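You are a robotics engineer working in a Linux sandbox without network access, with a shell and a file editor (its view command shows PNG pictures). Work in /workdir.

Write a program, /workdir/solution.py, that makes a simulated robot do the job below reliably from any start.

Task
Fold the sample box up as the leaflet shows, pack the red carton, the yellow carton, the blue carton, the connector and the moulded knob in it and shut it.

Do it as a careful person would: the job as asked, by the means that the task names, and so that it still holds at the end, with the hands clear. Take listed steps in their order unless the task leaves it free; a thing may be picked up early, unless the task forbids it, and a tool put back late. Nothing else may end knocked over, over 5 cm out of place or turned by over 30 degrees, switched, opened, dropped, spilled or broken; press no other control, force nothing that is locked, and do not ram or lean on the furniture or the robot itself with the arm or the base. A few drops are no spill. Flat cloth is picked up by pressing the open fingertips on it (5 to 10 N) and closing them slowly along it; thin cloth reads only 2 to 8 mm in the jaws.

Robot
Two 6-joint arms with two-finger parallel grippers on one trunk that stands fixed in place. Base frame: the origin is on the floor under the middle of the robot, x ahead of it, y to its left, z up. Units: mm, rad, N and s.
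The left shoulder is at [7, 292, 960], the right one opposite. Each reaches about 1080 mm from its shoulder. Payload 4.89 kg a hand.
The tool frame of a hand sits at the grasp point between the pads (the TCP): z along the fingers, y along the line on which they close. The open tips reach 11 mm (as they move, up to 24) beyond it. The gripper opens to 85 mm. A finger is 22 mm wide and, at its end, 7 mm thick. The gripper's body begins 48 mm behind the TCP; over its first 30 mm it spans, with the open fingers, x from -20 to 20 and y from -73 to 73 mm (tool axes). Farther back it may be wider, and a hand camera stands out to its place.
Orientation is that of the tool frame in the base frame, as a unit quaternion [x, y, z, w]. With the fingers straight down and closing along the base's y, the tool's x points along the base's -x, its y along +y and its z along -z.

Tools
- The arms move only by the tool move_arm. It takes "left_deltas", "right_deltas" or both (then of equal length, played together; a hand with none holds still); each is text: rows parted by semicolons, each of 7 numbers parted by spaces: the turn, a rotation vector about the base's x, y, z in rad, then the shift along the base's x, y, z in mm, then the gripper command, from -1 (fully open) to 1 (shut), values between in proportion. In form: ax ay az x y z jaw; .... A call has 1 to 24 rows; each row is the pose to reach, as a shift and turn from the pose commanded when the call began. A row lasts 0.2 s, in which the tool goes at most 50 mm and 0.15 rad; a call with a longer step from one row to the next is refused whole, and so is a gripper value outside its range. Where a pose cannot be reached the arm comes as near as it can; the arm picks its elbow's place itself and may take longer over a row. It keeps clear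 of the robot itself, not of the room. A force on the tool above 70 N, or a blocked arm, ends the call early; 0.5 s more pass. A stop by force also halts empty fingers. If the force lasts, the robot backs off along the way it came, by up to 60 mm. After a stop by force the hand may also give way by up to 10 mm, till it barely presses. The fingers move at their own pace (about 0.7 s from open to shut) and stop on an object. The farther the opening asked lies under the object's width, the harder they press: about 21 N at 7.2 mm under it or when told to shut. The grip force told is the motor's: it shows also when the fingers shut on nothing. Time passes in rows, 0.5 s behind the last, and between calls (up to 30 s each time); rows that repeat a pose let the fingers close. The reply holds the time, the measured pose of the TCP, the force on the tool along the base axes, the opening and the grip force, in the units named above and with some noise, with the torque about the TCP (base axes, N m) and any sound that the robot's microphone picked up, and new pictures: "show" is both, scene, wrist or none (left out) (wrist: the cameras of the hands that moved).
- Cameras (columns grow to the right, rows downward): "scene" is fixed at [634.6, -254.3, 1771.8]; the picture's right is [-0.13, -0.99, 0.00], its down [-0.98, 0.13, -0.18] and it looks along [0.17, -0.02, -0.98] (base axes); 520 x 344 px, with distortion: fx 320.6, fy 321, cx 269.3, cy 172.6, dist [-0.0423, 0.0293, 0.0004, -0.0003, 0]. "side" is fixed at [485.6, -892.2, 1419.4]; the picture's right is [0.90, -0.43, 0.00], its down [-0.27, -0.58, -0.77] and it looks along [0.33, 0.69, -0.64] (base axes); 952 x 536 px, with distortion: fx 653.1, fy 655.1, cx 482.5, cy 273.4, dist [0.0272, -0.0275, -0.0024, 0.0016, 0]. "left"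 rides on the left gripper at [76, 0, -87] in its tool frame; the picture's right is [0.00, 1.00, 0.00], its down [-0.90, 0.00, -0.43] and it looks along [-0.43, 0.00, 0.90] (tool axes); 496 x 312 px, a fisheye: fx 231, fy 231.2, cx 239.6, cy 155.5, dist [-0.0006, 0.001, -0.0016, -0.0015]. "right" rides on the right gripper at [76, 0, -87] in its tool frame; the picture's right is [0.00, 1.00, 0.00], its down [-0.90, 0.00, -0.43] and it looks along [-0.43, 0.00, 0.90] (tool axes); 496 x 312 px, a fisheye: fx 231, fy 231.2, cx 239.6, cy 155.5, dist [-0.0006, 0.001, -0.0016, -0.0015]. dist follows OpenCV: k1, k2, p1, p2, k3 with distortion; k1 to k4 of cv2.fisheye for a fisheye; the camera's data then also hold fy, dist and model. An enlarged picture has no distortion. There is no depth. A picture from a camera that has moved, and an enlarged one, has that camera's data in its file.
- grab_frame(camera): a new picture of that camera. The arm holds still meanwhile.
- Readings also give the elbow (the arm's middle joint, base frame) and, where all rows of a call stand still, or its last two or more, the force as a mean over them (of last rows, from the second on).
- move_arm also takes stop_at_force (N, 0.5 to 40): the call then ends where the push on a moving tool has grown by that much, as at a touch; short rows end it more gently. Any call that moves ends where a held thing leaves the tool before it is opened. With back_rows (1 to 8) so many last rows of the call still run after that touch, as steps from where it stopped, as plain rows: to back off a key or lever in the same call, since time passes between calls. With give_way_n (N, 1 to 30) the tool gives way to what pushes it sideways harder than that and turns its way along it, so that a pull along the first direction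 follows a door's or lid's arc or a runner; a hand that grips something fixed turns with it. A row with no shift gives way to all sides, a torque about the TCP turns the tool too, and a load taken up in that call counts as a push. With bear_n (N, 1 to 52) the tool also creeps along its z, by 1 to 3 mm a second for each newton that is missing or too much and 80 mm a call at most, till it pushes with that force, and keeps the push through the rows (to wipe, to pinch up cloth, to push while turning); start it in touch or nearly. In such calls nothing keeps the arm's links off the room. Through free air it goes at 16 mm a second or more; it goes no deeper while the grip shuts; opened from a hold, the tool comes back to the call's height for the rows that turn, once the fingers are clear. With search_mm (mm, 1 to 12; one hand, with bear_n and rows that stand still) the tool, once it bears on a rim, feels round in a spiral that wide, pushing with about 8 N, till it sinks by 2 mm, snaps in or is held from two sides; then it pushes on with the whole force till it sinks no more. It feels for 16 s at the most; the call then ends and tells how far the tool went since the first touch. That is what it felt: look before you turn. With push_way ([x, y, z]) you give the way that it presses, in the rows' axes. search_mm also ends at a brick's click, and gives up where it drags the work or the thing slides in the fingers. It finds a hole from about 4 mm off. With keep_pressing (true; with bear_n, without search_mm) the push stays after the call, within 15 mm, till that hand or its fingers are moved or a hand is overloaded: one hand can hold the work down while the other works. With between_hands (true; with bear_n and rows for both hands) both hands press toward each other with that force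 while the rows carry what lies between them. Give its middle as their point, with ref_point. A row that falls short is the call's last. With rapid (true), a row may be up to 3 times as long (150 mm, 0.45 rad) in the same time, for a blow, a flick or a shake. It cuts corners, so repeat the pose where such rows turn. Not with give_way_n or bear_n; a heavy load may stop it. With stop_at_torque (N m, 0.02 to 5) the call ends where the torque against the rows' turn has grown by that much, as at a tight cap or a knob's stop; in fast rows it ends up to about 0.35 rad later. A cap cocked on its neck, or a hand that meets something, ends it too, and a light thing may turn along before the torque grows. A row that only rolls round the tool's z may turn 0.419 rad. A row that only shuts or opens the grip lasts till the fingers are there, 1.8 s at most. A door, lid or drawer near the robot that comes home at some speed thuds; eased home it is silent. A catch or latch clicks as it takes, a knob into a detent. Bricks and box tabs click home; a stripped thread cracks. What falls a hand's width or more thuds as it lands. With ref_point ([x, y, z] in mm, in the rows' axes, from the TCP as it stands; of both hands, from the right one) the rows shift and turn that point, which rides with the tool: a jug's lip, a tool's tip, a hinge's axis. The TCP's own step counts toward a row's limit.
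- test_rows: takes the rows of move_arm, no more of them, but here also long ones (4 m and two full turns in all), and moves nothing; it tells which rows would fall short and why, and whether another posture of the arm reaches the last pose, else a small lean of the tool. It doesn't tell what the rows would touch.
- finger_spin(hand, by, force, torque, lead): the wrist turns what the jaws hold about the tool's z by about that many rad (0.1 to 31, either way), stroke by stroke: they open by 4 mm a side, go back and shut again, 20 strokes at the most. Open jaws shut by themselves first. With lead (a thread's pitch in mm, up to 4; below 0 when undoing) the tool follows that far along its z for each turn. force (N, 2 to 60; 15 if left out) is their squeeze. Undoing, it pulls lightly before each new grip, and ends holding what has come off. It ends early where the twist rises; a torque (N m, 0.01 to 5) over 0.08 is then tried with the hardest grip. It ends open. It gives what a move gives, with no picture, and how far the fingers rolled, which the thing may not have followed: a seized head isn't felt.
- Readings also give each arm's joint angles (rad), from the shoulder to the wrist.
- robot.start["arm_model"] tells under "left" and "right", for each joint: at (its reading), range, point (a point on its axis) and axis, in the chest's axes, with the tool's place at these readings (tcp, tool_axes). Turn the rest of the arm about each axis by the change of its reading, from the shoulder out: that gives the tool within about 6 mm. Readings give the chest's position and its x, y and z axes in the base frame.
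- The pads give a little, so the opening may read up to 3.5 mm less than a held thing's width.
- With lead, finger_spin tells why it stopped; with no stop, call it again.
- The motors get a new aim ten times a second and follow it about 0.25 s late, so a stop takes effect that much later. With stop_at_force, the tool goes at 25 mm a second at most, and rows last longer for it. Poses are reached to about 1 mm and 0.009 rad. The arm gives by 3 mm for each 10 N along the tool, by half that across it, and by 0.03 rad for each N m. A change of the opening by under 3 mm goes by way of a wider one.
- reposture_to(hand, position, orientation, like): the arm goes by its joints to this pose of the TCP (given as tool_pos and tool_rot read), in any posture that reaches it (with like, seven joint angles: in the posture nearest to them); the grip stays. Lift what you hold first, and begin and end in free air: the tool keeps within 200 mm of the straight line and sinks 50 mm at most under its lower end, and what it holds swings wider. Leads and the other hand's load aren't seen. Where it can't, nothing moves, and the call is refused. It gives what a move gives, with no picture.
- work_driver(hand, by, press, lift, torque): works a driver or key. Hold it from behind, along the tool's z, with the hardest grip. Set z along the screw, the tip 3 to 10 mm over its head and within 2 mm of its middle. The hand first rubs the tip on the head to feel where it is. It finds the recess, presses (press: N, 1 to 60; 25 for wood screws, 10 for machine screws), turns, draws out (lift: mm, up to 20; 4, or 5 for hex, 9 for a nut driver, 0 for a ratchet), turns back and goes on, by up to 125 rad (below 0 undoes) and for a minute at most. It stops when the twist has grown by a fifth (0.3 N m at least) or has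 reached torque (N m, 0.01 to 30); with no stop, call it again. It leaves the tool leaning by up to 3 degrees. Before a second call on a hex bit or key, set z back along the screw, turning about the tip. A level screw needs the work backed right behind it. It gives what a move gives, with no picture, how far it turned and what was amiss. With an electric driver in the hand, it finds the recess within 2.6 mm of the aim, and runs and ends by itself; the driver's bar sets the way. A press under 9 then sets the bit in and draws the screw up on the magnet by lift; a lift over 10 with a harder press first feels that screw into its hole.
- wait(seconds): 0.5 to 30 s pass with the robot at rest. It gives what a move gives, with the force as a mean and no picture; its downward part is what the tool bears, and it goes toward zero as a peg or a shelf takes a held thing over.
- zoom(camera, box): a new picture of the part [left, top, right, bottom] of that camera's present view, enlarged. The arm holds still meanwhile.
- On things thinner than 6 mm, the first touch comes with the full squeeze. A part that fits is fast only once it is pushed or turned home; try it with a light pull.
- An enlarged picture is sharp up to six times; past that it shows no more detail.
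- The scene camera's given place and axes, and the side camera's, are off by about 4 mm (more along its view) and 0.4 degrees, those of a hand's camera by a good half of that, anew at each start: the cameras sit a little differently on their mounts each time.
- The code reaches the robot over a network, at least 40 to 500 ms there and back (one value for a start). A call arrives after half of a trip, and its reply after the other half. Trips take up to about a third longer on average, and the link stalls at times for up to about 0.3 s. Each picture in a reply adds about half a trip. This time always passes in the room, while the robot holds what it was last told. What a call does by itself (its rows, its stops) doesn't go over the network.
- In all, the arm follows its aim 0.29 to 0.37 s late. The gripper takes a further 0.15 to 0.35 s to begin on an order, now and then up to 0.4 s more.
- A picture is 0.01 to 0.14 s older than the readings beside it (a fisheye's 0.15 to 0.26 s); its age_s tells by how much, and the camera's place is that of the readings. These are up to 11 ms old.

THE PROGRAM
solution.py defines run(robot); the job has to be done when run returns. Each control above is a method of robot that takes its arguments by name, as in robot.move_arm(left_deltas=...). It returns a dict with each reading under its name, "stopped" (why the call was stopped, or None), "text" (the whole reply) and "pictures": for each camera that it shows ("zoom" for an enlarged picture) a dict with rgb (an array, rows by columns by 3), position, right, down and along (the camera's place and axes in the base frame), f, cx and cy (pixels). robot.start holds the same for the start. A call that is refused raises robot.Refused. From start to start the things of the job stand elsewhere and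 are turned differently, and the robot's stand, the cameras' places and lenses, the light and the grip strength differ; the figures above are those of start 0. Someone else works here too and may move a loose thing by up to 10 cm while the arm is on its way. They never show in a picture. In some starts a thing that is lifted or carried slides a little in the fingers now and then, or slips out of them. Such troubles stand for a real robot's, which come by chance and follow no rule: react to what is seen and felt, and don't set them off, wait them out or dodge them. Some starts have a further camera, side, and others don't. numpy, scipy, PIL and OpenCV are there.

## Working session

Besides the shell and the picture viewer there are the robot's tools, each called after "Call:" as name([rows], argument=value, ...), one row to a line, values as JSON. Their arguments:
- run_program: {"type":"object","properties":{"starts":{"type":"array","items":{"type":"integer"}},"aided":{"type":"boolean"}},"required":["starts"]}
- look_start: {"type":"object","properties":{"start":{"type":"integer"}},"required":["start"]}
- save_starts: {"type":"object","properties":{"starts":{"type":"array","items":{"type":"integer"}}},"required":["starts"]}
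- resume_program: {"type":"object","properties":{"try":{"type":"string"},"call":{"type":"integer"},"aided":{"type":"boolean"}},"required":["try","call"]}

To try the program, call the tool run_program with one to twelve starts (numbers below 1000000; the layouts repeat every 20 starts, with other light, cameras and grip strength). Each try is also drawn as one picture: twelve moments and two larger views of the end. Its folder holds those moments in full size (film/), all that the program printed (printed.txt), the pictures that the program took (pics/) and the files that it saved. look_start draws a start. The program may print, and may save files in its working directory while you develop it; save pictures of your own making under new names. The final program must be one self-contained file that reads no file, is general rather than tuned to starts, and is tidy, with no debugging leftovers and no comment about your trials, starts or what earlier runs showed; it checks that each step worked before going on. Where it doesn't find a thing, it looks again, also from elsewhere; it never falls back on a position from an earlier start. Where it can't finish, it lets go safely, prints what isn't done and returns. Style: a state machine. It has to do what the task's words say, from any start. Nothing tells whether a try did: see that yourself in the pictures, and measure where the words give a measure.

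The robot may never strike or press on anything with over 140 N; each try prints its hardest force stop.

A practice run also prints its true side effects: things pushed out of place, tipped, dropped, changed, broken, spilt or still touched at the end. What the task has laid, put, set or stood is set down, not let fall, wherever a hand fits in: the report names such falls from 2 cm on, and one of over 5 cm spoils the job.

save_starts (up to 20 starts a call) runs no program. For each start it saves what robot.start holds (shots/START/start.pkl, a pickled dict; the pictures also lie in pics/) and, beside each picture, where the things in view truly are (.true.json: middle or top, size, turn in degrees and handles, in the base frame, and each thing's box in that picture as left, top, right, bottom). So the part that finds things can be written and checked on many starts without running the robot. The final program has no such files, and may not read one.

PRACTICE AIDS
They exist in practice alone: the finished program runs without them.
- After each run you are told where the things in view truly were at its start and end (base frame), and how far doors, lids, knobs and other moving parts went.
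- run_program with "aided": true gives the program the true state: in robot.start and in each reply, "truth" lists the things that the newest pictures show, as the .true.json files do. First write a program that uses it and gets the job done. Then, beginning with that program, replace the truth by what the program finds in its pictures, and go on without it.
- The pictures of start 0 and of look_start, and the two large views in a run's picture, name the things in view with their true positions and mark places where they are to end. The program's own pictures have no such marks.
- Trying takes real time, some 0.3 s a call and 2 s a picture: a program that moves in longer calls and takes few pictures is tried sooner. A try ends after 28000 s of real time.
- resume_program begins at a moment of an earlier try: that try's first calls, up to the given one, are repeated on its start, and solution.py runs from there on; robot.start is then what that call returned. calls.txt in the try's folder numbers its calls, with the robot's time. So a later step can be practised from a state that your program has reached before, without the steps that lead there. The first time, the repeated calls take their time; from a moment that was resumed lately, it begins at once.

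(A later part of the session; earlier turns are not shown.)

```bash
cd /workdir && cat src/model.py src/vision.py
```

```text
# ---------------------------------------------------------------- the box and the things to pack

CARD = 3.0


def mirrored(half):
    return half + [(-u, v) for u, v in reversed(half)]


def blank_panels():
    """Each panel of the flat blank: its parent, a point of its crease, the way it runs from there, its outline."""
    panels = {
        'floor': (None, (0, 0), (0, 1), mirrored([(86.5, -64), (86.5, 64)])),
        'front': ('floor', (0, -64), (0, -1), mirrored([(88.3, -105), (88.3, -64)])),
        'top': ('front', (0, -105), (0, -1), mirrored([(84.5, -111.7), (84.5, -105)])),
        'inner': ('top', (0, -111.7), (0, -1), mirrored([(30.5, -149.6), (33, -152.5), (63, -152.5), (65.5, -149.6),
                                                         (81.7, -149.6), (84, -111.7)])),
        'back': ('floor', (0, 64), (0, 1), mirrored([(86.8, 64), (86.8, 105)])),
        'lid': ('back', (0, 105), (0, 1), mirrored([(83.3, 105), (83.3, 223)])),
        'tuck': ('lid', (0, 223), (0, 1), mirrored([(77.2, 223), (67.3, 256)]))}
    for s in (1, -1):
        flip = lambda outline: [(s * u, v) for u, v in outline[::s]]
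        panels['side', s] = ('floor', (86.5 * s, 0), (s, 0), flip([(86.5, -61.5), (127.8, -61.5), (127.8, 61.5),
                                                                   (86.5, 61.5)]))
        panels['ear', s, -1] = (('side', s), (0, -60.7), (0, -1), flip([(90.3, -113), (116, -113), (126.2, -92.7),
                                                                        (126.2, -60.7), (90.3, -60.7)]))
        panels['ear', s, 1] = (('side', s), (0, 60.7), (0, 1), flip([(90.3, 60.7), (126.2, 60.7), (126.2, 91),
                                                                     (116.5, 109.4), (90.3, 109.4)]))
        panels['wing', s] = ('lid', (81.8 * s, 0), (s, 0), flip([(81.8, 111.5), (89.5, 112.6), (95.5, 117), (103, 125),
                                                                 (109, 134.7), (115.2, 148.3), (115.2, 204), (81.8, 217)]))
    return panels


PANELS = blank_panels()


class Box(Frame):
    """The sample box: the frame of its floor (v points to the lid) and the angle of each crease."""

    def __init__(self, origin, yaw, folds=None):
        super().__init__(origin, yaw)
        self.folds = {name: 0.0 for name in PANELS} | (folds or {})

    def at(self, frame):
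        return Box(frame.origin, frame.yaw, self.folds)

    def folded(self, folds):
        return Box(self.origin, self.yaw, self.folds | folds)

    def placements(self):
        """For each panel, the turn and shift that take its flat mid-plane to where it is now."""
        placed = {None: (self.R, self.point(0, 0, CARD / 2))}
        for name, (parent, crease, run, _) in PANELS.items():
            (c, s), out, crease = planar(self.folds[name]), np.array([*run, 0.0]), np.array([*crease, 0.0])
            fold = np.eye(3) + (c - 1) * (np.outer(out, out) + np.outer(UP, UP)) \
                + s * (np.outer(UP, out) - np.outer(out, UP))
            R, t = placed[parent]
            placed[name] = (R @ fold, t + R @ (crease - fold @ crease))
        del placed[None]
        return placed

    def outlines(self, offset=0.0):
        return {name: np.array([(u, v, offset) for u, v in PANELS[name][3]]) @ R.T + t
                for name, (R, t) in self.placements().items()}


SIZES = {'red carton': (42, 30, 17), 'yellow carton': (42, 30, 17), 'blue carton': (42, 30, 17),
         'connector': (46, 18, 17), 'moulded knob': (32, 32, 16)}


class Thing(Frame):
    """One of the things to pack, as it lies: u runs along its longer level side."""

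    def __init__(self, name, origin, yaw, size=None):
        super().__init__(origin, yaw)
        self.name, self.size, self.round = name, size or SIZES[name], 'knob' in name

    def at(self, frame):
        return Thing(self.name, frame.origin, frame.yaw, self.size)

    def corners(self):
        a, b, height = self.size
        ring = [planar(k * 22.5) * a / 2 for k in range(16)] if self.round else rectangle(a, b)
        return np.array([self.point(u, v, z) for z in (0, height) for u, v in ring])

    def footprint(self):
        corners = self.corners()
        return corners[:len(corners) // 2, :2]


def rectangle(length, width):
    return [(-length / 2, -width / 2), (length / 2, -width / 2), (length / 2, width / 2), (-length / 2, width / 2)]

# ---------------------------------------------------------------- seeing

class View:
    """A picture with its camera. Colours are relative to the table's; mount corrects the camera's given pose."""

    def __init__(self, camera, picture, mount, table_points):
        self.camera, self.picture = camera, picture
        self.remount(mount)
        rgb = picture['rgb'].astype(np.float32) + 1
        self.size = np.array(rgb.shape[1::-1])
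        self.colour = rgb / self.table_colour(rgb, table_points)
        self.brightness = self.colour.max(2)
        red, green, blue = self.colour.transpose(2, 0, 1)
        self.brown = red - blue
        self.card = np.clip(np.minimum(self.brown, 4 * (red - green) + 0.1) / (self.brightness + 0.1) / 0.25, 0, 1)

    def remount(self, mount):
        given = np.array([self.picture[k] for k in ('right', 'down', 'along')], float)
        self.position = self.picture['position'] + mount[:3] @ given
        self.axes = Rotation.from_rotvec(np.radians(mount[3:])).as_matrix() @ given

    def table_colour(self, rgb, table_points):
        pixels = self.pixels(table_points)
        pixels = pixels[self.shows(pixels)].astype(int)
        colours = rgb[pixels[:, 1], pixels[:, 0]] if len(pixels) > 30 else rgb[::4, ::4].reshape(-1, 3)
        colours = colours[colours[:, 1] > 0.7 * np.percentile(colours[:, 1], 90)]
        warmth = np.log(colours[:, 0] / colours[:, 2])
        return np.median(colours[warmth < np.percentile(warmth, 15) + 0.15], 0)

    def pixels(self, points):
        x, y, z = np.moveaxis((np.asarray(points, float) - self.position) @ self.axes.T, -1, 0)
        lens, k = self.picture, self.picture.get('dist', np.zeros(5))
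        if lens.get('model') == 'fisheye':
            r = np.hypot(x, y) + 1e-9
            angle = np.minimum(np.arctan2(r, z), 1.5)
            scale = angle * np.polyval([*k[3::-1], 1], angle ** 2) / r
            a, b = x * scale, y * scale
        else:
            a, b = np.clip(x / np.maximum(z, 1), -2, 2), np.clip(y / np.maximum(z, 1), -2, 2)
            r2 = a * a + b * b
            scale = np.polyval([k[4], k[1], k[0], 1], r2)
            a, b = (a * scale + 2 * k[2] * a * b + k[3] * (r2 + 2 * a * a),
                    b * scale + 2 * k[3] * a * b + k[2] * (r2 + 2 * b * b))
        return np.stack([lens['f'] * a + lens['cx'], lens.get('fy', lens['f']) * b + lens['cy']], -1)

    def shows(self, pixels, margin=2):
        return ((pixels >= margin) & (pixels <= self.size - 1 - margin)).all(-1)

    def onto_table(self, points, height):
        """Where the lines of sight through these points meet the table top."""
        rays = points - self.position
        return self.position + rays * ((height - self.position[2]) / rays[..., 2:])

    def silhouette(self, box):
        mask = np.zeros(self.size[::-1], np.uint8)
        for offset in (-CARD / 2, CARD / 2):
            for outline in box.outlines(offset).values():
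                ends = np.roll(outline, -1, 0)
                points = (outline[:, None] + (ends - outline)[:, None] * np.arange(6)[:, None] / 6).reshape(-1, 3)
                cv2.fillPoly(mask, [np.round(self.pixels(points) * 16).astype(np.int32)], 1, shift=4)
        return mask.astype(np.float32)

    def response(self, name):
        """How much each pixel looks like the named thing, from 0 to 1."""
        red, green, blue = self.colour.transpose(2, 0, 1)
        if 'knob' in name:
            grey = np.clip(1.5 - 6 * (self.brightness - self.colour.min(2)) / (self.brightness + 0.25), 0, 1)
            return np.clip((1 - self.brightness) / 0.5, 0, 1) * grey
        amount = {'red carton': np.minimum(red - green, red + blue - 2 * green),
                  'yellow carton': np.minimum(green - blue - 1.8 * (red - green), red - blue),
                  'blue carton': np.minimum(blue - green, red + blue - 2 * green),
                  'connector': green - np.maximum(red, blue)}[name]
        return np.clip(amount / (self.brightness + 0.15) / 0.25, 0, 1)


def sample(image, pixels):
    values = ndimage.map_coordinates(image, [pixels[..., 1].ravel(), pixels[..., 0].ravel()], order=1)
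    return values.reshape(pixels.shape[:-1])


def grid(frame, us, vs, z=0.0):
    """Points of a frame; rows go with v, columns with u."""
    u, v = np.meshgrid(us, vs)
    return frame.origin + np.stack([u, v, np.full(u.shape, z)], -1) @ frame.R.T


def search_box(view, box, span):
    """The pose near the given one at which the box's silhouette best matches the card in the view."""
    cell, half = 5.0, 60
    steps = np.arange(-half - int(span / cell), half + int(span / cell) + 1) * cell
    seen = sample(view.card, view.pixels(grid(Frame(box.origin, 0), steps, steps))).astype(np.float32)
    best = (-1.0, box)
    for yaw in np.arange(0, 360, 4.0):
        mask = np.zeros((2 * half + 1,) * 2, np.uint8)
        for outline in Box(box.origin, yaw, box.folds).outlines().values():
            cells = (view.onto_table(outline, box.origin[2]) - box.origin)[:, :2] / cell + half
            cv2.fillPoly(mask, [np.round(cells).astype(np.int32)], 1)
        band = cv2.dilate(mask, np.ones((9, 9), np.uint8)) - mask
        template = (mask / mask.sum() - band / band.sum()).astype(np.float32)
        _, score, _, (column, row) = cv2.minMaxLoc(cv2.matchTemplate(seen, template, cv2.TM_CCORR))
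        if score > best[0]:
            best = (score, Box(box.origin + [steps[column + half], steps[row + half], 0], yaw, box.folds))
    return best


def rim_points():
    """Points along the panels' outlines: their panel, their flat place and the outward direction there."""
    owners, places, outward = [], [], []
    for index, (_, _, _, outline) in enumerate(PANELS.values()):
        outline = np.array(outline, float)
        sense = np.sign(cv2.contourArea(outline.astype(np.float32), True))
        for a, b in zip(outline, np.roll(outline, -1, 0)):
            count = int(np.linalg.norm(b - a) / 6)
            for k in range(count):
                owners.append(index)
                places.append([*(a + (b - a) * (k + 1) / (count + 1)), 0])
                outward.append(unit([b[1] - a[1], a[0] - b[0], 0]) * sense)
    return np.array(owners), np.array(places), np.array(outward)


RIM_OWNERS, RIM_PLACES, RIM_OUTWARD = rim_points()


def placed_rim(box, chosen, places):
    turns, shifts = (np.array(x)[RIM_OWNERS[chosen]] for x in zip(*box.placements().values()))
    return np.einsum('nij,nj->ni', turns, places) + shifts


class EdgeMatch:
    """The points of the box's rim that a view should show against the background, and where it does show them."""

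    def __init__(self, view, box, reach):
        self.view, every = view, np.arange(len(RIM_OWNERS))
        at = lambda shift: view.pixels(placed_rim(box, every, RIM_PLACES + shift))
        middle = at(0)
        along = at(np.cross(UP, RIM_OUTWARD)) - middle
        normal = along[:, ::-1] * [1, -1] / np.linalg.norm(along, axis=1, keepdims=True)
        mask = view.silhouette(box)
        thickness = np.abs(((at(UP * CARD) - middle) * normal).sum(1))
        beyond = lambda sign: sum(sample(mask, middle + sign * normal * (thickness[:, None] / 2 + d)) for d in (2, 4))
        normal *= np.where(beyond(1) > beyond(-1), -1, 1)[:, None]
        free = (beyond(1) < 0.3) & (beyond(-1) > 1.7) & view.shows(middle, reach + 3)

        # The card's face ends at its nearer rim; its cut edge, where seen, is darker and counts in part.
        world = placed_rim(box, every, RIM_PLACES)
        near = np.sign(((placed_rim(box, every, RIM_PLACES + UP) - world) * (view.position - world)).sum(1))
        cut_seen = ((at(UP * near[:, None]) - middle) * normal).sum(1) < 0
        places = RIM_PLACES + UP * (near * CARD * np.where(cut_seen, 0.5 - CUT_SHARE, 0.5))[:, None]
        expected = view.pixels(placed_rim(box, every, places))

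        offsets = np.arange(-reach - 3, reach + 3.01, 0.5)
        line = expected[:, None] + normal[:, None] * offsets[:, None]
        drop = -ndimage.gaussian_filter1d(sample(view.brown, line), 1.6, axis=1, order=1, mode='nearest')
        card, light = sample(view.card, line), sample(view.brightness, line)
        plausible = (card[:, :-12] > 0.5) & (card[:, 12:] < 0.4) & (light[:, 12:] > 0.25)
        peak = np.argmax(drop[:, 6:-6] * plausible / (1 + (offsets[6:-6] / reach) ** 2), 1)
        before, top, after = (drop[every, peak + k] for k in (5, 6, 7))
        found = free & plausible[every, peak] & (top > 0.012) & (top >= before) & (top >= after)
        shift = offsets[peak + 6] + 0.25 * (before - after) / np.minimum(before - 2 * top + after, -1e-9)

        hidden = sample(view.brightness, expected + 3 * normal) < 0.25
        self.expected = np.flatnonzero(free & ~hidden | found)
        self.chosen, self.places, self.normal = every[found], places[found], normal[found]
        self.seen = (expected + normal * shift[:, None])[found]
        self.spread = np.hypot(0.35, 0.25 * thickness * cut_seen)[found]

    def errors(self, box):
        """The distance of each edge found from the model's, in units of its uncertainty."""
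        pixels = self.view.pixels(placed_rim(box, self.chosen, self.places))
        return ((pixels - self.seen) * self.normal).sum(1) / self.spread


CUT_SHARE = 0.3


def fit_box(views, box, loose=None, mounts=None, reaches=(14, 7, 4, 3)):
    """Fits the box's pose and its loose creases (name: uncertainty) to the edges in the views, and with mounts also
    the cameras' poses and the table's height. Returns the box and the share of its rim that is where it should be."""
    loose, cameras, start = loose or {}, sorted({v.camera for v in views}) if mounts else [], box
    spreads = np.array([50, 50, 30, 20 if mounts else 0.01, *loose.values(),
                        *np.ravel([MOUNT_SPREAD[c] for c in cameras])])

    def apply(values):
        x, y, yaw, z, *rest = values * spreads
        for camera, mount in zip(cameras, np.reshape(rest[len(loose):], (-1, 6))):
            mounts[camera] = mount
            for view in views:
                if view.camera == camera:
                    view.remount(mount)
        return Box(start.origin + [x, y, z], start.yaw + yaw,
                   start.folds | {name: start.folds[name] + change for name, change in zip(loose, rest)})

    def errors(values, matches):
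        trial = apply(values)
        return np.concatenate([m.errors(trial) for m in matches])

    values = np.zeros(len(spreads))
    for reach in reaches:
        matches = [EdgeMatch(view, apply(values), reach) for view in views]
        for scale in (2.0 * reach, reach, 0.5 * reach):
            now = errors(values, matches)
            slopes = np.array([errors(values + step, matches) - now for step in np.eye(len(values)) * 1e-4]).T / 1e-4
            weights = 0.25 / (1 + (now / scale) ** 2) ** 2
            values = values - np.linalg.solve(slopes.T * weights @ slopes + np.eye(len(values)),
                                              slopes.T @ (weights * now) + values)
    agreeing = (np.abs(errors(values, matches)) < 3).sum()
    return apply(values), agreeing / max(40, sum(len(m.expected) for m in matches))


MOUNT_SPREAD = {'left': (2, 2, 3, 0.25, 0.25, 0.25), 'right': (2, 2, 3, 0.25, 0.25, 0.25),
                'scene': (4, 4, 6, 0.4, 0.4, 0.4)}


def edge_strength(view, frame, us, vs):
    """For each v, how much darker it gets across the line along u, going toward smaller v."""
    pixels = view.pixels(grid(frame, us, vs))
    light = ndimage.gaussian_filter1d(np.log(sample(view.colour[..., 1], pixels) + 0.1), 1, axis=0, order=1)
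    clear = view.shows(pixels) & (ndimage.maximum_filter1d(sample(view.card, pixels), 7, axis=0) < 0.5)
    return (np.clip(light, -0.04, 0.04) * clear).sum(1) / np.maximum(clear.sum(1), len(us) / 2) / 0.04


def find_edge(views, frame, turns, us, vs):
    """The table edge that runs most nearly along the frame's u, as a frame on it whose v points onto the table."""
    strength = np.array([sum(edge_strength(view, Frame(frame.origin, frame.yaw + t), us, vs) for view in views)
                         for t in turns]) / len(views)
    row, column = np.unravel_index(np.argmax(strength), strength.shape)
    weights = np.clip(strength - 0.8 * strength.max(), 0, None)
    weights *= (lambda labels: labels == labels[row, column])(ndimage.label(weights > 0)[0])
    turned = Frame(frame.origin, frame.yaw + weights.sum(1) @ turns / weights.sum())
    return strength.max(), Frame(turned.point(0, weights.sum(0) @ vs / weights.sum()), turned.yaw)


def find_side(view, edge, sign):
    """How far the table reaches along its front edge, to the right (sign 1) or left (sign -1)."""
    distances = np.arange(-650, -140, 3.0)
    strength = edge_strength(view, Frame(edge.point(0, 200), edge.yaw + 90 * sign), np.arange(-180, 181, 6.0),
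                             distances)
    strong = np.flatnonzero(strength > max(0.45, 0.6 * strength.max()))
    return -sign * distances[strong[-1] if len(strong) else 0]


def outline_score(view, response, thing, offsets):
    """How well the thing's outline, shifted by each offset, lies on the edge of the response."""
    hull = cv2.convexHull(view.pixels(thing.corners()).astype(np.float32))[:, 0]
    sides = np.roll(hull, -1, 0) - hull
    lengths = np.linalg.norm(sides, axis=1)
    run = (np.arange(40) + 0.5) / 40 * lengths.sum()
    side = np.searchsorted(np.cumsum(lengths), run)
    points = hull[side] + sides[side] * (1 - (np.cumsum(lengths)[side] - run) / lengths[side])[:, None]
    normals = sides[side][:, ::-1] * [1, -1] / lengths[side, None]
    middle = thing.point(0, 0, thing.size[2] / 2)
    points = points + (view.pixels(middle + offsets) - view.pixels(middle))[:, None]
    gap = max(1.0, lengths.sum() / 130)
    return np.clip(sample(response, points - gap * normals) - sample(response, points + gap * normals), 0, 1).mean(1)


def fit_thing(view, guess, span):
    """The best pose of a thing near the guess, lying on any of its faces, and how well it fits."""
    response, (a, b, c) = view.response(guess.name), SIZES[guess.name]
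    best = (-1.0, guess)
    for size, trust in [((a, b, c), 1.0)] + ([] if b < c + 2 or guess.round else [((a, c, b), 0.9), ((b, c, a), 0.9)]):
        thing, step, turns = Thing(guess.name, guess.origin, guess.yaw, size), span / 6, np.arange(-90, 90, 15.0)
        for count in (6, 3, 3):
            offsets = grid(Frame((0, 0, 0), 0), *[np.arange(-count, count + 1) * step] * 2).reshape(-1, 3)
            turns = turns[:1] * 0 if guess.round else turns
            scores = np.array([outline_score(view, response, thing.at(Frame(thing.origin, thing.yaw + t)), offsets)
                               for t in turns])
            row, column = np.unravel_index(np.argmax(scores), scores.shape)
            thing = thing.at(Frame(thing.origin + offsets[column], thing.yaw + turns[row]))
            step, turns = step / 2.5, np.arange(-3, 4) * (turns[-1] - turns[0]) / max(len(turns) - 1, 1) / 3
        best = max(best, (scores.max() * trust, thing), key=lambda x: x[0])
    return best


def search_thing(view, name, places):
    """The best match for the named thing among a grid of places on the table."""
    pixels = view.pixels(places + UP * 10)
    seen = sample(view.response(name), pixels)
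    blobs = ndimage.gaussian_filter(seen, 3.5) - ndimage.gaussian_filter(seen, 7)
    peaks = np.argwhere((blobs == ndimage.maximum_filter(blobs, 11)) & (blobs > 0.01))
    peaks = sorted(peaks, key=lambda p: -blobs[p[0], p[1]])[:4]
    return max([fit_thing(view, Thing(name, places[row, column], 0), 15) for row, column in peaks],
               key=lambda x: x[0], default=(0.0, None))


def fold_seen(views, box, name):
    """The angle of a crease at which the box's silhouette covers the most card and the least else."""
    angles = np.arange(0, 121, 10.0)
    gains = [(2 * view.card - 1) * (view.brightness > 0.25) for view in views]
    scores = [sum((view.silhouette(box.folded({name: a})) * gain).sum() for view, gain in zip(views, gains))
              - 1.5 * abs(a - box.folds[name]) for a in [box.folds[name], *angles]]
    return [box.folds[name], *angles][np.argmax(scores)]
```

```bash
cd /workdir && cat src/paths.py; cat mk.sh lg.sh; ls dev runs | head -100
```

```text
# ---------------------------------------------------------------- paths on the box
# s is +1 or -1: the side of the box, along its u, from which a hand works.

def touching(pose, box, panel, place, gap=0.0):
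    """The pose, shifted so that its fingers touch the panel from outside at this place of the flat blank."""
    R, t = box.placements()[panel]
    outline = np.array(PANELS[panel][3])
    fingers = pose.fingers() @ R
    flat = fingers[:, :2] + place
    over = ((flat >= outline.min(0) - 1) & (flat <= outline.max(0) + 1)).all(1)
    return pose.but(tip=R @ [*place, -CARD / 2 - fingers[over, 2].max() - gap] + t)


def sweep_path(box, panel, along, top, facing, lean):
    """A leaning finger's way in under an overhanging flap, round with it up to the angle top, and off it again."""
    parent, crease, run, outline = PANELS[panel]
    out, length = box.placements()[parent][0] @ [*run, 0], np.max((np.array(outline) - crease) @ run)
    finger = Pose(box.origin, facing, out * lean)

    def at(angle):
        radius = length - np.interp(angle, [0, 45, 130], [8, 11, 12])
        place = np.add(crease, np.multiply(run, radius)) + along * np.abs(run[::-1])
        return touching(finger, box.folded({panel: angle}), panel, place)

    arc = [at(a) for a in np.linspace(0, top, int(top / 10) + 1)]
    outside = arc[0].shifted(out * 28 - UP * 4)
    return [outside.shifted(UP * 50)], [outside, arc[0].shifted(-UP * 4)] + arc, arc[::-3][1:4]


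def ear_path(box, s, end, lean):
    """An upright finger's way round with an ear, and back off it."""
    ear, finger = ('ear', s, end), Pose(box.origin, heading(box.way(s, 0)), lean)

    def at(angle, gap=0.0):
        pose = touching(finger, box.folded({('side', s): 86, ear: angle}), ear, (103 * s, 90.7 * end), gap)
        return pose.but(tip=[*pose.tip[:2], box.origin[2] + 18])

    return [at(0, 14)] + [at(a) for a in np.linspace(0, 155, 11)] + [at(a) for a in (125, 100, 75)]


def front_path(box, s):
    """A finger's way in under the front wall, up with it, and over with the inner wall."""
    out, facing = box.way(0, -1), heading(box.way(s, 0))
    at = lambda folds, lean, v: touching(Pose(box.origin, facing, out * lean), box.folded(folds), 'inner', (30 * s, v))
    rise = [at({'front': a, 'top': 0, 'inner': 0}, 45 - a / 6, np.interp(a, [0, 45], [-142, -140]))
            for a in np.linspace(0, 90, 11)]
    roll = [at({'front': 90, 'top': a, 'inner': 0}, np.interp(a, [0, 70], [30, 0]), -140) for a in range(10, 91, 10)]
    outside = rise[0].shifted(out * 30 - UP * 4)
    return [outside.shifted(UP * 50)], [outside, rise[0].shifted(-UP * 4)] + rise, roll


def front_pinch(box, s, angle, slack=0.0):
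    """Upright jaws with one pad behind the front wall and one tip on the inner wall, turned over by this angle."""
    out, z = np.array([-6.7, 42.5]) + 28 * planar(90 + angle) - CARD / 2 * planar(180 + angle)
    width = CARD / 2 + slack - out
    return Pose(box.point(30 * s, -64 - out - width / 2, z), heading(box.way(s, 0)), width=width)


def back_path(box, s):
    """A finger's way under the overhanging lid and along it toward the back wall, which it raises."""
    out = box.way(s * np.cos(np.radians(30)), np.sin(np.radians(30)))
    return [touching(Pose(box.origin, heading(out), out * np.interp(a, [40, 90], [62, 50])),
                     box.folded({'back': a, 'lid': 0}), 'lid', (60 * s, np.interp(a, [0, 22, 50, 90], [199, 192, 126, 116])))
            for a in np.linspace(0, 93, 14)]


def lid_ridge(back, lid):
    """Where the tuck's crease is, as (v, z)."""
    return np.array([64, CARD / 2]) + 41 * planar(back) + 118 * planar(back + lid)


def straddle(box, s, rear, front, aside=0.0):
    """Jaws whose tips are at these two places (v, z) over the box's middle."""
    span = np.subtract(front, rear)
    tilt = 180 - heading(span)
    R = turn(box.way(1, 0), -tilt) @ turn(box.way(0, 1), s * aside) @ Pose(box.origin, heading(box.way(s, 0))).R
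    middle = rear + span / 2 + 11 * np.sin(np.radians(aside)) * planar(90 - tilt)
    return Pose.from_axes(box.point(0, *middle), R, np.linalg.norm(span))


def lid_push(box, s, back, lid, below, lean):
    """Open jaws round the tuck, the rear pad pushing the lid from behind."""
    way = back + lid
    off = CARD / 2 + below * np.tan(np.radians(max(0, 90 - way - lean)))
    rear = lid_ridge(back, lid) - below * planar(way) + off * planar(way - 90)
    return straddle(box, s, rear, rear + 60 * planar(180 - lean), 8)


def lid_cradle(box, s, lid, tuck, on_lid, on_tuck, aside=0.0):
    """Jaws with one tip on the lid and one on the tuck, at these distances from the crease between them."""
    ridge, way = lid_ridge(90, lid), 90 + lid
    return straddle(box, s, ridge - on_lid * planar(way) + CARD / 2 * planar(way - 90),
                    ridge + on_tuck * planar(way + tuck) + CARD / 2 * planar(way + tuck - 90), aside)


def wall_pinch(box, s, z, width, asked=None):
    """Jaws round the front wall that lean out over a side, clear of the lid's way."""
    return Pose(box.point(49 * s, -60, z), heading(box.way(s, 0)), box.way(45 * s, 0), width, asked)


def route(start, goal, spin, lead=1.0):
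    """Frames from start to goal; with lead under 1 the turn comes early, over 1 late."""
    a, b = start.point(0, 40), goal.point(0, 40)
    steps = max(2, int(max(apart(a, b) / 20, abs(spin) / 8)) + 1)
    yaws = [(k / steps, start.yaw + spin * (k / steps) ** lead) for k in range(steps + 1)]
    return [Frame(a + (b - a) * k - 40 * level(yaw + 90), yaw) for k, yaw in yaws]
#!/bin/bash
cd /workdir; cat "$@" > solution.py; python3 -c "import ast;ast.parse(open('solution.py').read())"
#!/bin/bash
cd /workdir; for d in $(ls -dt runs/*|head -${1:-1}|sort); do echo $d; grep "^##" $d/log.txt | sed -E "s/Ls8[89] Rs8[89] //; s/fw(89|90) //"; grep -iE "heard|reach|meet" $d/log.txt | sed -E "s/ [lr] p.*q6 -?[0-9]+//" | cut -c1-220; done; date
dev:
close.py
close2.py
close3.py
close4.py
data.py
dbg.py
e1.py
e10.py
e11.py
e12.py
e13.py
e14.py
e15.py
e16.py
e17.py
e18.py
e19.py
e2.py
e20.py
e3.py
e4.py
e5.py
e6.py
e7.py
e8.py
e9.py
edge.py
geo.py
grip_view.py
lib.py
mont.py
motion_old.py
ops.py
rect.py
t_survey.py
table.py

runs:
002_start0
003_start0
004_start8
005_start8
006_start8
007_start8
008_start8
009_start8
010_start8
011_start8
012_start8
013_start8
014_start8
015_start8
016_start28
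016_start48
016_start8
017_start8
018_start8
019_start8
020_start28
020_start48
020_start8
021_start8
022_start8
023_start8
024_start8
025_start8
026_start8
027_start8
028_start8
029_start8
030_start8
031_start8
032_start8
033_start8
034_start8
035_start8
```

```bash
cd /workdir && cat dev/ops.py dev/e11.py dev/e12.py
```

```text
FINGER=np.array([(y*s,-z) for z in np.arange(0,60,1.0) for s in (1,-1) for y in [np.interp(z,[0,6.9,7,30,52,60],[7,7,13,15,33,39])]])
def touch(hinge,angle,length,radius,lean):
    """tip place (out, up) at which the shut finger touches a flap from outside"""
    e=planar(angle); n=planar(angle+90)
    q=FINGER[:,:1]*planar(-lean)-FINGER[:,1:]*planar(90-lean)
    over=q[radius+q@e<=length]
    return np.array(hinge)+radius*e-(1.5+(over@n).max())*n
def high(p,z=130): return p.but(tip=[*p.tip[:2],740+z])
def travel(A,goals,**k):
    return A.move({h:[high(A.aim[h],max(130,A.aim[h].tip[2]-740)),high(P[0])]+P for h,P in goals.items()},**k)
def hold(A,h,force=35):
    A.move({h:[A.aim[h]]*6},bear_n=force,keep_pressing=True,push_way=[0,0,-1])
def lift(A,*hands):
    A.move({h:[high(A.aim[h])] for h in hands}); A.settle(*hands)
def sweep_path(H,out,L,top,facing,lean=45):
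    P=lambda q:Pose(H+out*q[0]+UP*q[1],facing,out*lean)
    arc=[touch((0,1.5),a,L,L-np.interp(a,[0,45,130],[8,11,12]),lean) for a in np.linspace(0,top,int(top/10)+1)]
    low=arc[0][1]-4
    return [P((L+20,40)),P((L+20,low))],[P((arc[0][0],low))]+[P(q) for q in arc],[P(arc[-1]+planar(top-90)*20+[0,5]),P((arc[-1][0]+30,70))]
def run(robot):
    A=Arms(robot); note(robot.start); XF=591
    k={296:0,344:1,399:2}[int(robot.start['pictures']['scene']['f'])]
    STOP,ETOP=[(147,155),(154,160),(160,165)][k]
    B=true_box(); goal=Frame([XF+12,-170,740],-90)
    for k in range(3):
        B=true_box()
        if np.linalg.norm(B.origin-goal.origin)<13 and abs(B.yaw-goal.yaw)<2: break
        P=lambda F:Pose(F.point(0,60,4),F.yaw-90,width=50)
        travel(A,{'right':[P(B).shifted(UP*5)]}); A.settle('right')
        A.move({'right':[P(B)]*3+[P(goal).shifted(0.04*(goal.origin-B.origin))]*2},step=15,bear_n=12,push_way=[0,0,-1])
        A.move({'right':[A.aim['right'].shifted(UP*30)]}); A.settle('right'); status(A,'drag')
    B=true_box(); back=B.yaw-90
    def holder(s,v=32): return Pose(B.point(-25*s,v,9),back,B.way(-25*s,0))
    def ears(h,s):
        for e in (-1,1):
            B=true_box()
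            H=B.point(s*88,e*60.7,0); a,b=B.way(0,e),B.way(-s,0)
            def P(ang,gap=0):
                c,sn=planar(ang); sup=13*abs(c)+12*abs(sn)+1.5+gap
                return Pose(H+(a*c+b*sn)*30-(b*c-a*sn)*sup+UP*18,heading(B.way(s,0)))
            A.move({h:[high(A.aim[h],70),high(P(0,14),70),P(0,14)]+[P(x) for x in np.linspace(0,ETOP,11)]})
            A.call('wait',seconds=2); status(A,'ear held')
            A.move({h:[P(125),P(100),P(75),high(P(75),70)]})
        status(A,'ears free')
    for h,s in (('right',1),('left',-1)):
        B=true_box()
        pre,arc,post=sweep_path(B.point(86.5*s,-47),B.way(s,0),41.5,STOP,back)
        travel(A,{OTHER[h]:[holder(s)],h:pre[:1]}); hold(A,OTHER[h]); A.settle(h)
        A.move({h:pre[1:]+arc})
        A.call('wait',seconds=5); status(A,'side held')
        A.move({h:arc[::-3][1:4]+[high(arc[::-3][3],70)]}); status(A,'side free')
        if s==-1: ears(h,s)
        lift(A,*HANDS)
    B=true_box()
    travel(A,{'left':[holder(1,20)],'right':[Pose(B.point(120,-90,70),B.yaw)]}); hold(A,'left'); A.settle('right')
    ears('right',1); h='right'
    travel(A,{h:[Pose(B.point(60,-60,130),B.yaw)]})
    A.move({'left':[A.aim['left'].shifted(B.way(0,80))]},step=15,bear_n=20,push_way=[0,0,-1]); status(A,'shifted')
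    A.move({'left':[A.aim['left'].shifted(UP*25)]}); A.settle('left'); B=true_box()
    A.move({'left':[holder(1)]}); hold(A,'left'); status(A,'holding')
    front(A)
def front(A):
    B=true_box(); h='right'
    out=B.way(0,-1); H=B.point(35,-64); facing=heading(B.way(1,0))
    P=lambda q,lean=0,w=0,asked=None:Pose(H+out*q[0]+UP*q[1],facing,out*lean,w,asked)
    up=[(touch((0,1.5),a,86,np.interp(a,[0,45],[78,76]),l),l) for a,l in zip(np.linspace(0,90,11),np.linspace(45,30,11))]
    low=up[0][0][1]-4
    travel(A,{h:[P((110,40),45)]}); A.settle(h)
    A.move({h:[P((110,low),45),P((up[0][0][0],low),45)]+[P(*x) for x in up]}); status(A,'up90')
    if TRUTH['sample box front wall']['now']<60: return
    for rng in ((10,20,30,40),(50,60,70,80,90)):
        A.move({h:[P(touch((0,42.5),90+a,45,35,l),l) for a in rng for l in [np.interp(a,[0,70],[30,0])]]},step=8); status(A,'roll %d'%rng[-1])
    def pinch(a,margin,under=0):
        c=np.array([-6.7,42.5])+28*planar(90+a)-1.5*planar(180+a); w=1.5+margin-c[0]
        return P((c[0]+w/2,c[1]),0,w,w-under)
    A.move({h:[pinch(90,8)]*3}); status(A,'open')
    for rng in (((100,6),(112,3),(125,1)),((135,0),(145,0),(155,0)),((165,0),(180,0))):
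        A.move({h:[pinch(*x) for x in rng]},step=4); status(A,'pinch %d w%.1f g%.0f'%(rng[-1][0],A.width(h),A.reading[h+'_grip_force']))
    A.move({h:[pinch(180,0,9)]*4}); status(A,'shut w%.1f'%A.width(h))
    A.move({h:[pinch(180,0).but(width=30)]*3}); status(A,'opened w%.1f'%A.width(h))
    lift(A,h); status(A,'lifted')
    snap(A,B.point(0,-40,30),260)
    A.call('grab_frame',camera='right')
def run(robot):
    A=Arms(robot); note(robot.start); B=true_box(); back=B.yaw-90
    G=lambda u,z,w,asked=None:Pose(B.point(u,12,z),back,B.way(-2.5,0),width=w,asked=asked)
    travel(A,{'left':[G(-92,60,32)],'right':[Pose(B.point(60,-150,130),B.yaw)]}); A.settle('left')
    A.move({'left':[G(-92,7,32),G(-86.5,6,3,0),G(-86.5,6,3,0),G(-86.5,6,3,0)]}); status(A,'pinched w%.1f'%A.width('left'))
    hold(A,'left',30); status(A,'holding')
    front(A)
def front(A):
    B=true_box(); h='right'
    out=B.way(0,-1); H=B.point(30,-64); facing=heading(B.way(1,0))
    P=lambda q,lean=0,w=0,asked=None:Pose(H+out*q[0]+UP*q[1],facing,out*lean,w,asked)
    up=[(touch((0,1.5),a,86,np.interp(a,[0,45],[78,76]),l),l) for a,l in zip(np.linspace(0,90,11),np.linspace(45,30,11))]
    low=up[0][0][1]-4
    travel(A,{h:[P((110,40),45)]}); A.settle(h)
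    A.move({h:[P((110,low),45),P((up[0][0][0],low),45)]+[P(*x) for x in up]}); status(A,'up90')
    if TRUTH['sample box front wall']['now']<60: return
    for rng in ((10,20,30,40),(50,60,70,80,90)):
        A.move({h:[P(touch((0,42.5),90+a,45,35,l),l) for a in rng for l in [np.interp(a,[0,70],[30,0])]]},step=8); status(A,'roll %d'%rng[-1])
    def pinch(a,margin,under=0):
        c=np.array([-6.7,42.5])+28*planar(90+a)-1.5*planar(180+a); w=1.5+margin-c[0]
        return P((c[0]+w/2,c[1]),0,w,w-under)
    A.move({h:[pinch(90,8)]*3}); status(A,'open')
    for rng in (((100,6),(112,3),(125,1)),((135,0),(145,0),(155,0)),((165,0),(180,0))):
        A.move({h:[pinch(*x) for x in rng]},step=4,stop_at_force=25); status(A,'pinch %d w%.1f g%.0f'%(rng[-1][0],A.width(h),A.reading[h+'_grip_force']))
    A.move({h:[pinch(180,0,9)]*4}); status(A,'shut w%.1f'%A.width(h))
    g=pinch(180,0,9)
    A.move({h:[g.shifted(-UP*10)]},step=3,stop_at_force=30); status(A,'down')
    if TRUTH['sample box wall top']['now']<85:
        A.move({'left':[A.aim['left'].but(width=25)]*3}); lift(A,'left'); status(A,'left off')
        T=lambda z:Pose(B.point(-50,-60,z),B.yaw-90,B.way(-30,0))
        travel(A,{'left':[T(60)]}); A.settle('left')
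        A.move({'left':[T(30)]},stop_at_force=30); status(A,'top pressed')
        lift(A,'left'); status(A,'left off')
    A.move({h:[A.aim[h].but(width=30)]*3}); status(A,'opened w%.1f'%A.width(h))
    lift(A,h); status(A,'lifted')
    snap(A,B.point(0,-40,30),260)
```

```bash
cd /workdir && cat dev/e19.py dev/close.py dev/close3.py dev/close4.py
```

```text
def run(robot):
    A=Arms(robot); note(robot.start); XF=591; B=true_box(); h='right'
    goal=Frame([XF+165,-170,740],90)
    G=lambda F,z,w,asked=None,tilt=0:Pose(F.point(0,-60.7,z),F.yaw,F.way(0,-tilt),w,asked)
    A.move({'left':[Pose([560,230,960],180)]})
    travel(A,{h:[G(B,60,30)]}); A.settle(h)
    A.move({h:[G(B,12,30)]+[G(B,12,9,0)]*3}); status(A,'pinched w%.1f'%A.width(h))
    pivot=B.point(0,37); end=goal.point(0,37); path=[G(B,40,9,0,4)]
    for k in np.linspace(0,1,9)[1:]:
        yaw=B.yaw+(wrap(goal.yaw-B.yaw+180)-180)*k; F=Frame(pivot+(end-pivot)*k,yaw); F=Frame(F.point(0,-37),yaw)
        path.append(G(F,40,9,0,4))
    A.move({h:path}); status(A,'turned')
    A.move({h:[G(goal,16,9,0),G(goal,11.5,9,0)]+[G(goal,11.5,30)]*2},step=10); lift(A,h); status(A,'down')
    def holder(B,s): return Pose(B.point(25*s,146,9),B.yaw+90,B.way(25*s,0))
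    for h,s,top in (('left',1,170),('right',-1,170)):
        B=true_box()
        pre,arc,post=sweep_path(B.point(81.8*s,193),B.way(s,0),33,top,B.yaw+90)
        travel(A,{OTHER[h]:[holder(B,-s)],h:pre[:1]}); hold(A,OTHER[h],40); A.settle(h)
        A.move({h:pre[1:]+arc})
        A.call('wait',seconds=4); status(A,'wing held')
        A.move({h:arc[::-3][1:4]+[high(arc[::-3][3],70)]}); status(A,'wing free')
        if s==1: lift(A,*HANDS)
    B=true_box()
    pre,arc,post=sweep_path(B.point(-25,225),B.way(0,1),33,115,B.yaw+180,40)
    travel(A,{h:pre[:1]}); A.settle(h)
    A.move({h:pre[1:]+arc})
    A.call('wait',seconds=2); status(A,'tuck held')
    A.move({h:arc[::-3][1:4]+[high(arc[::-3][3],70)]}); status(A,'tuck free')
    lift(A,*HANDS); status(A,'done')
    A.move({'right':[Pose([560,-400,900],-90)]})
    raise_back(A,true_box(),'left','right',1)
    snap(A,B.point(0,50,30),360)
    shut_box(A,true_box(),'right','left',-1)

def finger_points(width):
    back=np.arange(0,60,1.0)
    thick=np.interp(back,[0,6.9,7,30,52,60],[7,7,13,15,33,39]); wide=np.where(back<7,11,14)
    return np.array([(sx*x,sy*(width/2+y),-t) for t,k,x in zip(back,thick,wide) for sx in (-1,0,1) for sy in (-1,1) for y in (0,k)])
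def onto(pose,B,hinge,angle,radius,u,length,half=84):
    """pose moved so that the fingers touch from outside a panel hinged along u at hinge (v,z), pointing at angle"""
    e=np.array([0,*planar(angle)]); n=np.array([0,*planar(angle+90)])
    tip=np.array([u,*hinge])+radius*e
    q=finger_points(pose.width)@pose.R.T@B.R
    along=radius+q@e
    over=q[(along<=length)&(along>=0)&(abs(u+q[:,0])<=half)]
    return pose.but(tip=B.point(*(tip-(1.5+(over@n).max())*n)))
def back_wall_path(B,s):
    az=B.way(s*np.cos(np.radians(30)),np.sin(np.radians(30)))
    P=lambda a:onto(Pose(B.origin,heading(az),az*np.interp(a,[0,40,90],[62,62,50])),B,(64,1.5),a,np.interp(a,[0,22,50,90],[135,128,62,52]),s*60,163)
    return [P(a) for a in np.linspace(0,93,14)]
U=47
def hook(B,s,lid,gap=2,z=31):
    """open hand: rear fingertip behind the back wall, front one on the lid (lid: degrees from upright)"""
    def pose(th):
        p=Pose(B.origin,heading(B.way(s,0)),B.way(s*18,th),85); y=p.R[:,1]*np.sign(p.R[:,1]@B.way(0,1))
        q=finger_points(85)@p.R.T@B.R; rear=q[q@(B.R.T@y)>0]; front=q[q@(B.R.T@y)<0]
        k=rear[np.argmin(rear[:,1])]; tip=np.array([s*U-k[0],65.5+gap-k[1],z-k[2]])
        n=np.array([0,*planar(180+lid)])
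        return p.but(tip=B.point(*tip)),((tip+front-[0,64,44])@n).max()+1.5
    th=optimize.brentq(lambda t:pose(t)[1],-10,80)
    return pose(th)[0]
def ridge(lid): return np.array([64,44])+118.5*planar(90+lid)
def lid_path(B,s):
    first=hook(B,s,45,8); end=B.R.T@first.lean; u=B.local(first.tip)[0]
    def X(beta,lam,r,k):
        p=first.but(lean=B.R@(end*k+(1-k)*np.array([42*s,44,0])))
        hinge=np.array([64,1.5])+42.5*planar(beta); e=np.array([0,*planar(beta+lam)]); n=np.array([0,*planar(beta+lam+90)])
        q=finger_points(85)@p.R.T@B.R; front=q[np.argsort(q@(B.R.T@p.R[:,2]))[::-1]][:12]; k=front[np.argmax(front@n)]
        tip=np.array([0,*hinge])+r*e-k; tip[0]=u
        over=(tip+q)[(abs((tip+q)[:,0])<84)&((tip+q-[0,*hinge])@e<120)]
        return p.but(tip=B.point(*(tip-n*(1.5+((over-[0,*hinge])@n).max()))))
    return [X(*x) for x in ((20,3,66,0),(35,4,66,0),(50,5,66,0),(70,8,66,.2),(90,12,67,.5),(90,28,70,.8),(90,42,73,1))]
def shut_box(A,B,h,o,s):
    Y=lambda v,z,lean=(22,20):Pose(B.point(U*s,v,z),heading(B.way(-0.25*s,-1)),B.way(-s*lean[0],-lean[1]))
    path=lid_path(B,s); pre=path[0].shifted(B.way(110*s,0))
    if travel(A,{o:[Y(-59,65)],h:[pre]}): return
    A.settle(*HANDS)
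    A.move({o:[Y(-59,52)]}); hold(A,o,35); status(A,'holding b%.0f'%beta())
    if A.move({h:path[:5]},step=25): return
    status(A,'back up b%.0f'%beta())
    if A.move({h:path[5:]},step=12): return
    status(A,'lid42 b%.0f'%beta())
    snap(A,B.point(0,0,70),330)
    A.move({o:[A.aim[o].shifted(UP*16),Y(-110,70)]}); A.settle(o); status(A,'holder off b%.0f'%beta())
    if A.move({h:[hook(B,s,a,g) for a,g in((48,7),(56,4))]},step=10): return
    status(A,'lid56 b%.0f'%beta())
    r=A.move({h:[hook(B,s,a,g) for a,g in((62,2),(68,1))]},step=10,stop_at_force=20); status(A,'lid68 b%.0f'%beta())
    snap(A,B.point(0,0,70),330)
    if r: return
    def T(lid,tau,d):
        p=Y(0,0,(12,20)).but(facing=heading(B.way(-0.1*s,-1))); q=finger_points(0)@p.R.T@B.R; q=q[:12*12]; n=np.array([0,*planar(180+lid+tau)]); k=q[np.argmax(q@np.array([0,*planar(-30)]))]
        c=ridge(lid)+d*planar(90+lid+tau)-1.5*n[1:]
        return p.but(tip=B.point(U*s-k[0],c[0]-k[1],c[1]-k[2]))
    A.move({o:[Y(-110,115),T(68,30,24).shifted(UP*18)]}); A.settle(o)
    for rng in ((30,45,60),(75,90),(100,108)):
        A.move({o:[T(68,t,np.interp(t,[30,108],[25,22])) for t in rng]},step=8); status(A,'tuck %d b%.0f'%(rng[-1],beta()))
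    snap(A,B.point(0,0,70),330)
    r=A.move({h:[hook(B,s,72,1),hook(B,s,77,1)],o:[T(72,106,20),T(77,104,16)]},step=5); status(A,'entered b%.0f'%beta())
    if r: return
    A.move({o:[A.aim[o].shifted(B.way(0,-30,4))]}); status(A,'Y off b%.0f'%beta())
    snap(A,B.point(0,0,70),330)
    A.move({h:[hook(B,s,a,1) for a in(84,90,95)]},step=5,stop_at_force=15); status(A,'down b%.0f'%beta())
    A.call('wait',seconds=3); status(A,'held b%.0f'%beta())
    A.move({h:[A.aim[h].shifted(B.way(0,10,20)),high(A.aim[h].shifted(B.way(0,60)),190)],o:[high(A.aim[o].shifted(B.way(-160*s,0)),150)]}); status(A,'lifted b%.0f'%beta())
    A.call('wait',seconds=15); status(A,'free b%.0f'%beta())
    snap(A,B.point(0,0,50),300)
def raise_back(A,B,h,o,s):
    path=back_wall_path(B,s); pre=path[0].shifted(B.way(55*s,15,-4))
    F=lambda z:Pose(B.point(-20*s,-5,z),heading(B.way(-0.25*s,-1)),B.way(-20*s,-10))
    if travel(A,{o:[F(10)],h:[high(pre,60)]}): return
    hold(A,o,40); A.settle(h)
    A.move({h:[pre,path[0].shifted(-UP*4)]})
    for a,b in((0,4),(4,8),(8,14)):
        A.move({h:path[a:b]},step=25); status(A,'back %d b%.0f'%(b,beta()))
    A.call('wait',seconds=3); status(A,'back held b%.0f'%beta())
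    A.move({h:[path[-1].shifted(B.way(40*s,40,0)),path[-1].shifted(B.way(90*s,50,40))]}); status(A,'back free b%.0f'%beta())
    lift(A,*HANDS)

def chain(beta,lam,tau):
    hinge=np.array([64,1.5])+42.5*planar(beta); top=hinge+118.5*planar(beta+lam)
    return hinge,top,top+33*planar(beta+lam+tau)
def jaws(B,s,rear,front,side):
    """hand whose fingertips' inner edges lie at these (v,z) points"""
    d=np.array(front)-rear; back=np.degrees(np.arctan2(d[1],-d[0])); w=np.linalg.norm(d)
    R=turn(B.way(1,0),-back)@turn(B.way(0,1),s*side)@Pose(B.origin,heading(B.way(s,0))).R
    mid=(np.array(front)+rear)/2+11*np.sin(np.radians(side))*planar(90-back)
    return Pose.measured(B.point(0,*mid)-R[:,2]*tip_length(w),R,w)
def pusher(B,s,beta,lam,a,back,w,side):
    _,top,_=chain(beta,lam,0); tilt=90-beta-lam
    rear=top-a*planar(beta+lam)+(1.5+a*np.tan(np.radians(max(0,tilt-back))))*planar(beta+lam-90)
    return jaws(B,s,rear,rear+w*planar(180-back),side)
def cradle(B,s,beta,lam,tau,a,b,side):
    _,top,_=chain(beta,lam,0); f=beta+lam
    return jaws(B,s,top-a*planar(f)+1.5*planar(f-90),top+b*planar(f+tau)+1.5*planar(f+tau-90),side)
def shut_box(A,B,h,o,s,tau=46,pinched=False):
    G=lambda z,w,asked=None:Pose(B.point(-49*s,-60,z),heading(B.way(-s,0)),B.way(-45*s,0),w,asked)
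    path=[pusher(B,s,b,l,a,k,60,8) for b,l,a,k in ((40,4,14,15),(52,5,14,15),(65,6,15,15),(78,7,16,18),(90,9,18,25),(90,19,24,32),(90,30,30,35))]
    path=[path[0].shifted(B.way(0,18,-6))]+path
    if not pinched:
        if A.move({o:[high(A.aim[o]),high(G(60,30)),G(60,30)],h:[high(A.aim[h],190),high(path[0],190)]}) : return
        A.settle(*HANDS)
        A.move({o:[G(31,30)]+[G(31,9,0)]*3}); status(A,'pinched w%.1f b%.0f'%(A.width(o),beta()))
    else: A.aim[o]=A.aim[o].but(width=9,asked=0)
    if A.move({h:path+[cradle(B,s,90,42,tau-8,36,20,4),cradle(B,s,90,43,tau+4,36,16,4)]},step=25): return
    status(A,'lid43 b%.0f'%beta())
    S=lambda u,v,z:Pose(B.point(u*s,v,z),heading(B.way(0,1)),B.way(0,32),70)
    A.move({o:[G(31,20)]*3+[G(45,20).shifted(B.way(-12*s,0)),G(80,20).shifted(B.way(-90*s,-10))]}); A.settle(o); status(A,'holder off b%.0f'%beta())
    C=Frame(B.point(0,3),B.yaw)
    if A.move({h:[cradle(B,s,90,l,tau+4,a,b,sd) for l,a,b,sd in((48,38,17,4),(53,40,18,3),(58,42,19,2),(63,44,20,1),(68,45,20,0),(68,45,20,0))],o:[S(-200,0,90),S(-200,110,60)]}): return
    status(A,'lid68 b%.0f'%beta())
    if A.move({o:[S(-20,100,31),S(-20,78,31),S(-20,78,31)]}): return
    status(A,'backstop b%.0f'%beta())
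    snap(A,B.point(0,0,70),330)
    for l,t in ((68,70),(68,88),(68,106)):
        if A.move({h:[cradle(C,s,90,l,t,45,21,0)]*2},step=6): return
        status(A,'tuck %d b%.0f'%(t,beta()))
    snap(A,B.point(0,0,70),330)
    for l,t,a,b in ((74,104,45,21),(79,100,48,18),(84,97,52,9)):
        if A.move({h:[cradle(C,s,90,l,t,a,b,0)]},step=5): return
        status(A,'enter %d b%.0f'%(l,beta()))
    r=A.move({h:[jaws(C,s,(0,50),(-62,50),0),jaws(C,s,(-10,44),(-72,49),0)]},step=4,stop_at_force=15); status(A,'down b%.0f'%beta())
    snap(A,B.point(0,0,70),330)
    A.call('wait',seconds=3); status(A,'held b%.0f'%beta())
    A.move({h:[A.aim[h].shifted(UP*25),high(A.aim[h].shifted(B.way(160*s,0)),170)]}); status(A,'lifted b%.0f'%beta())
    A.move({o:[S(-20,100,35),S(-200,110,130)]}); status(A,'backstop off b%.0f'%beta())
    A.call('wait',seconds=20); status(A,'free b%.0f'%beta())
    snap(A,B.point(0,0,50),300)
def geo(A,B,h):
    T=true_box(); p=A.pose(h); w=A.width(h)
    log('## geo',{k:T.local(TRUTH['sample box '+k]['pivot'])[1:] for k in('lid flap','lid','inner wall') if 'sample box '+k in TRUTH},'tips',*[T.local(p.tip+k*p.R[:,1]*w/2)[1:] for k in(-1,1)])
def run(robot):
    A=Arms(robot); note(robot.start); B=Frame([757,-171,740],90); h,o,s='right','left',-1
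    C=Frame(B.point(0,3),B.yaw)
    S=lambda u,v,z:Pose(B.point(u*s,v,z),heading(B.way(0,1)),B.way(0,32),70)
    for l,t,a,b in ((68,70,42,21),(68,95,37,21),(68,110,34,21),(68,124,32,21)):
        if A.move({h:[cradle(C,s,90,l,t,a,b,0)]*2},step=6): return
        status(A,'tuck %d b%.0f'%(t,beta())); geo(A,B,h)
    snap(A,B.point(0,0,70),330)
    for l,t,a,b in ((74,120,32,21),(79,116,34,18),(83,110,40,11)):
        if A.move({h:[cradle(C,s,90,l,t,a,b,0)]},step=5): return
        status(A,'enter %d b%.0f'%(l,beta())); geo(A,B,h)
    r=A.move({h:[jaws(C,s,(-10,51),(-58,52),0),jaws(C,s,(-15,43),(-66,50),0)]},step=4,stop_at_force=15); status(A,'down b%.0f'%beta()); geo(A,B,h)
    snap(A,B.point(0,0,70),330)
    A.call('wait',seconds=3); status(A,'held b%.0f'%beta())
    A.move({h:[A.aim[h].shifted(UP*25),high(A.aim[h].shifted(B.way(160*s,0)),170)]}); status(A,'lifted b%.0f'%beta())
    A.move({o:[S(-20,100,35),S(-200,110,130)]}); status(A,'backstop off b%.0f'%beta())
    A.call('wait',seconds=20); status(A,'free b%.0f'%beta()); geo(A,B,h)
    snap(A,B.point(0,0,50),300)
```

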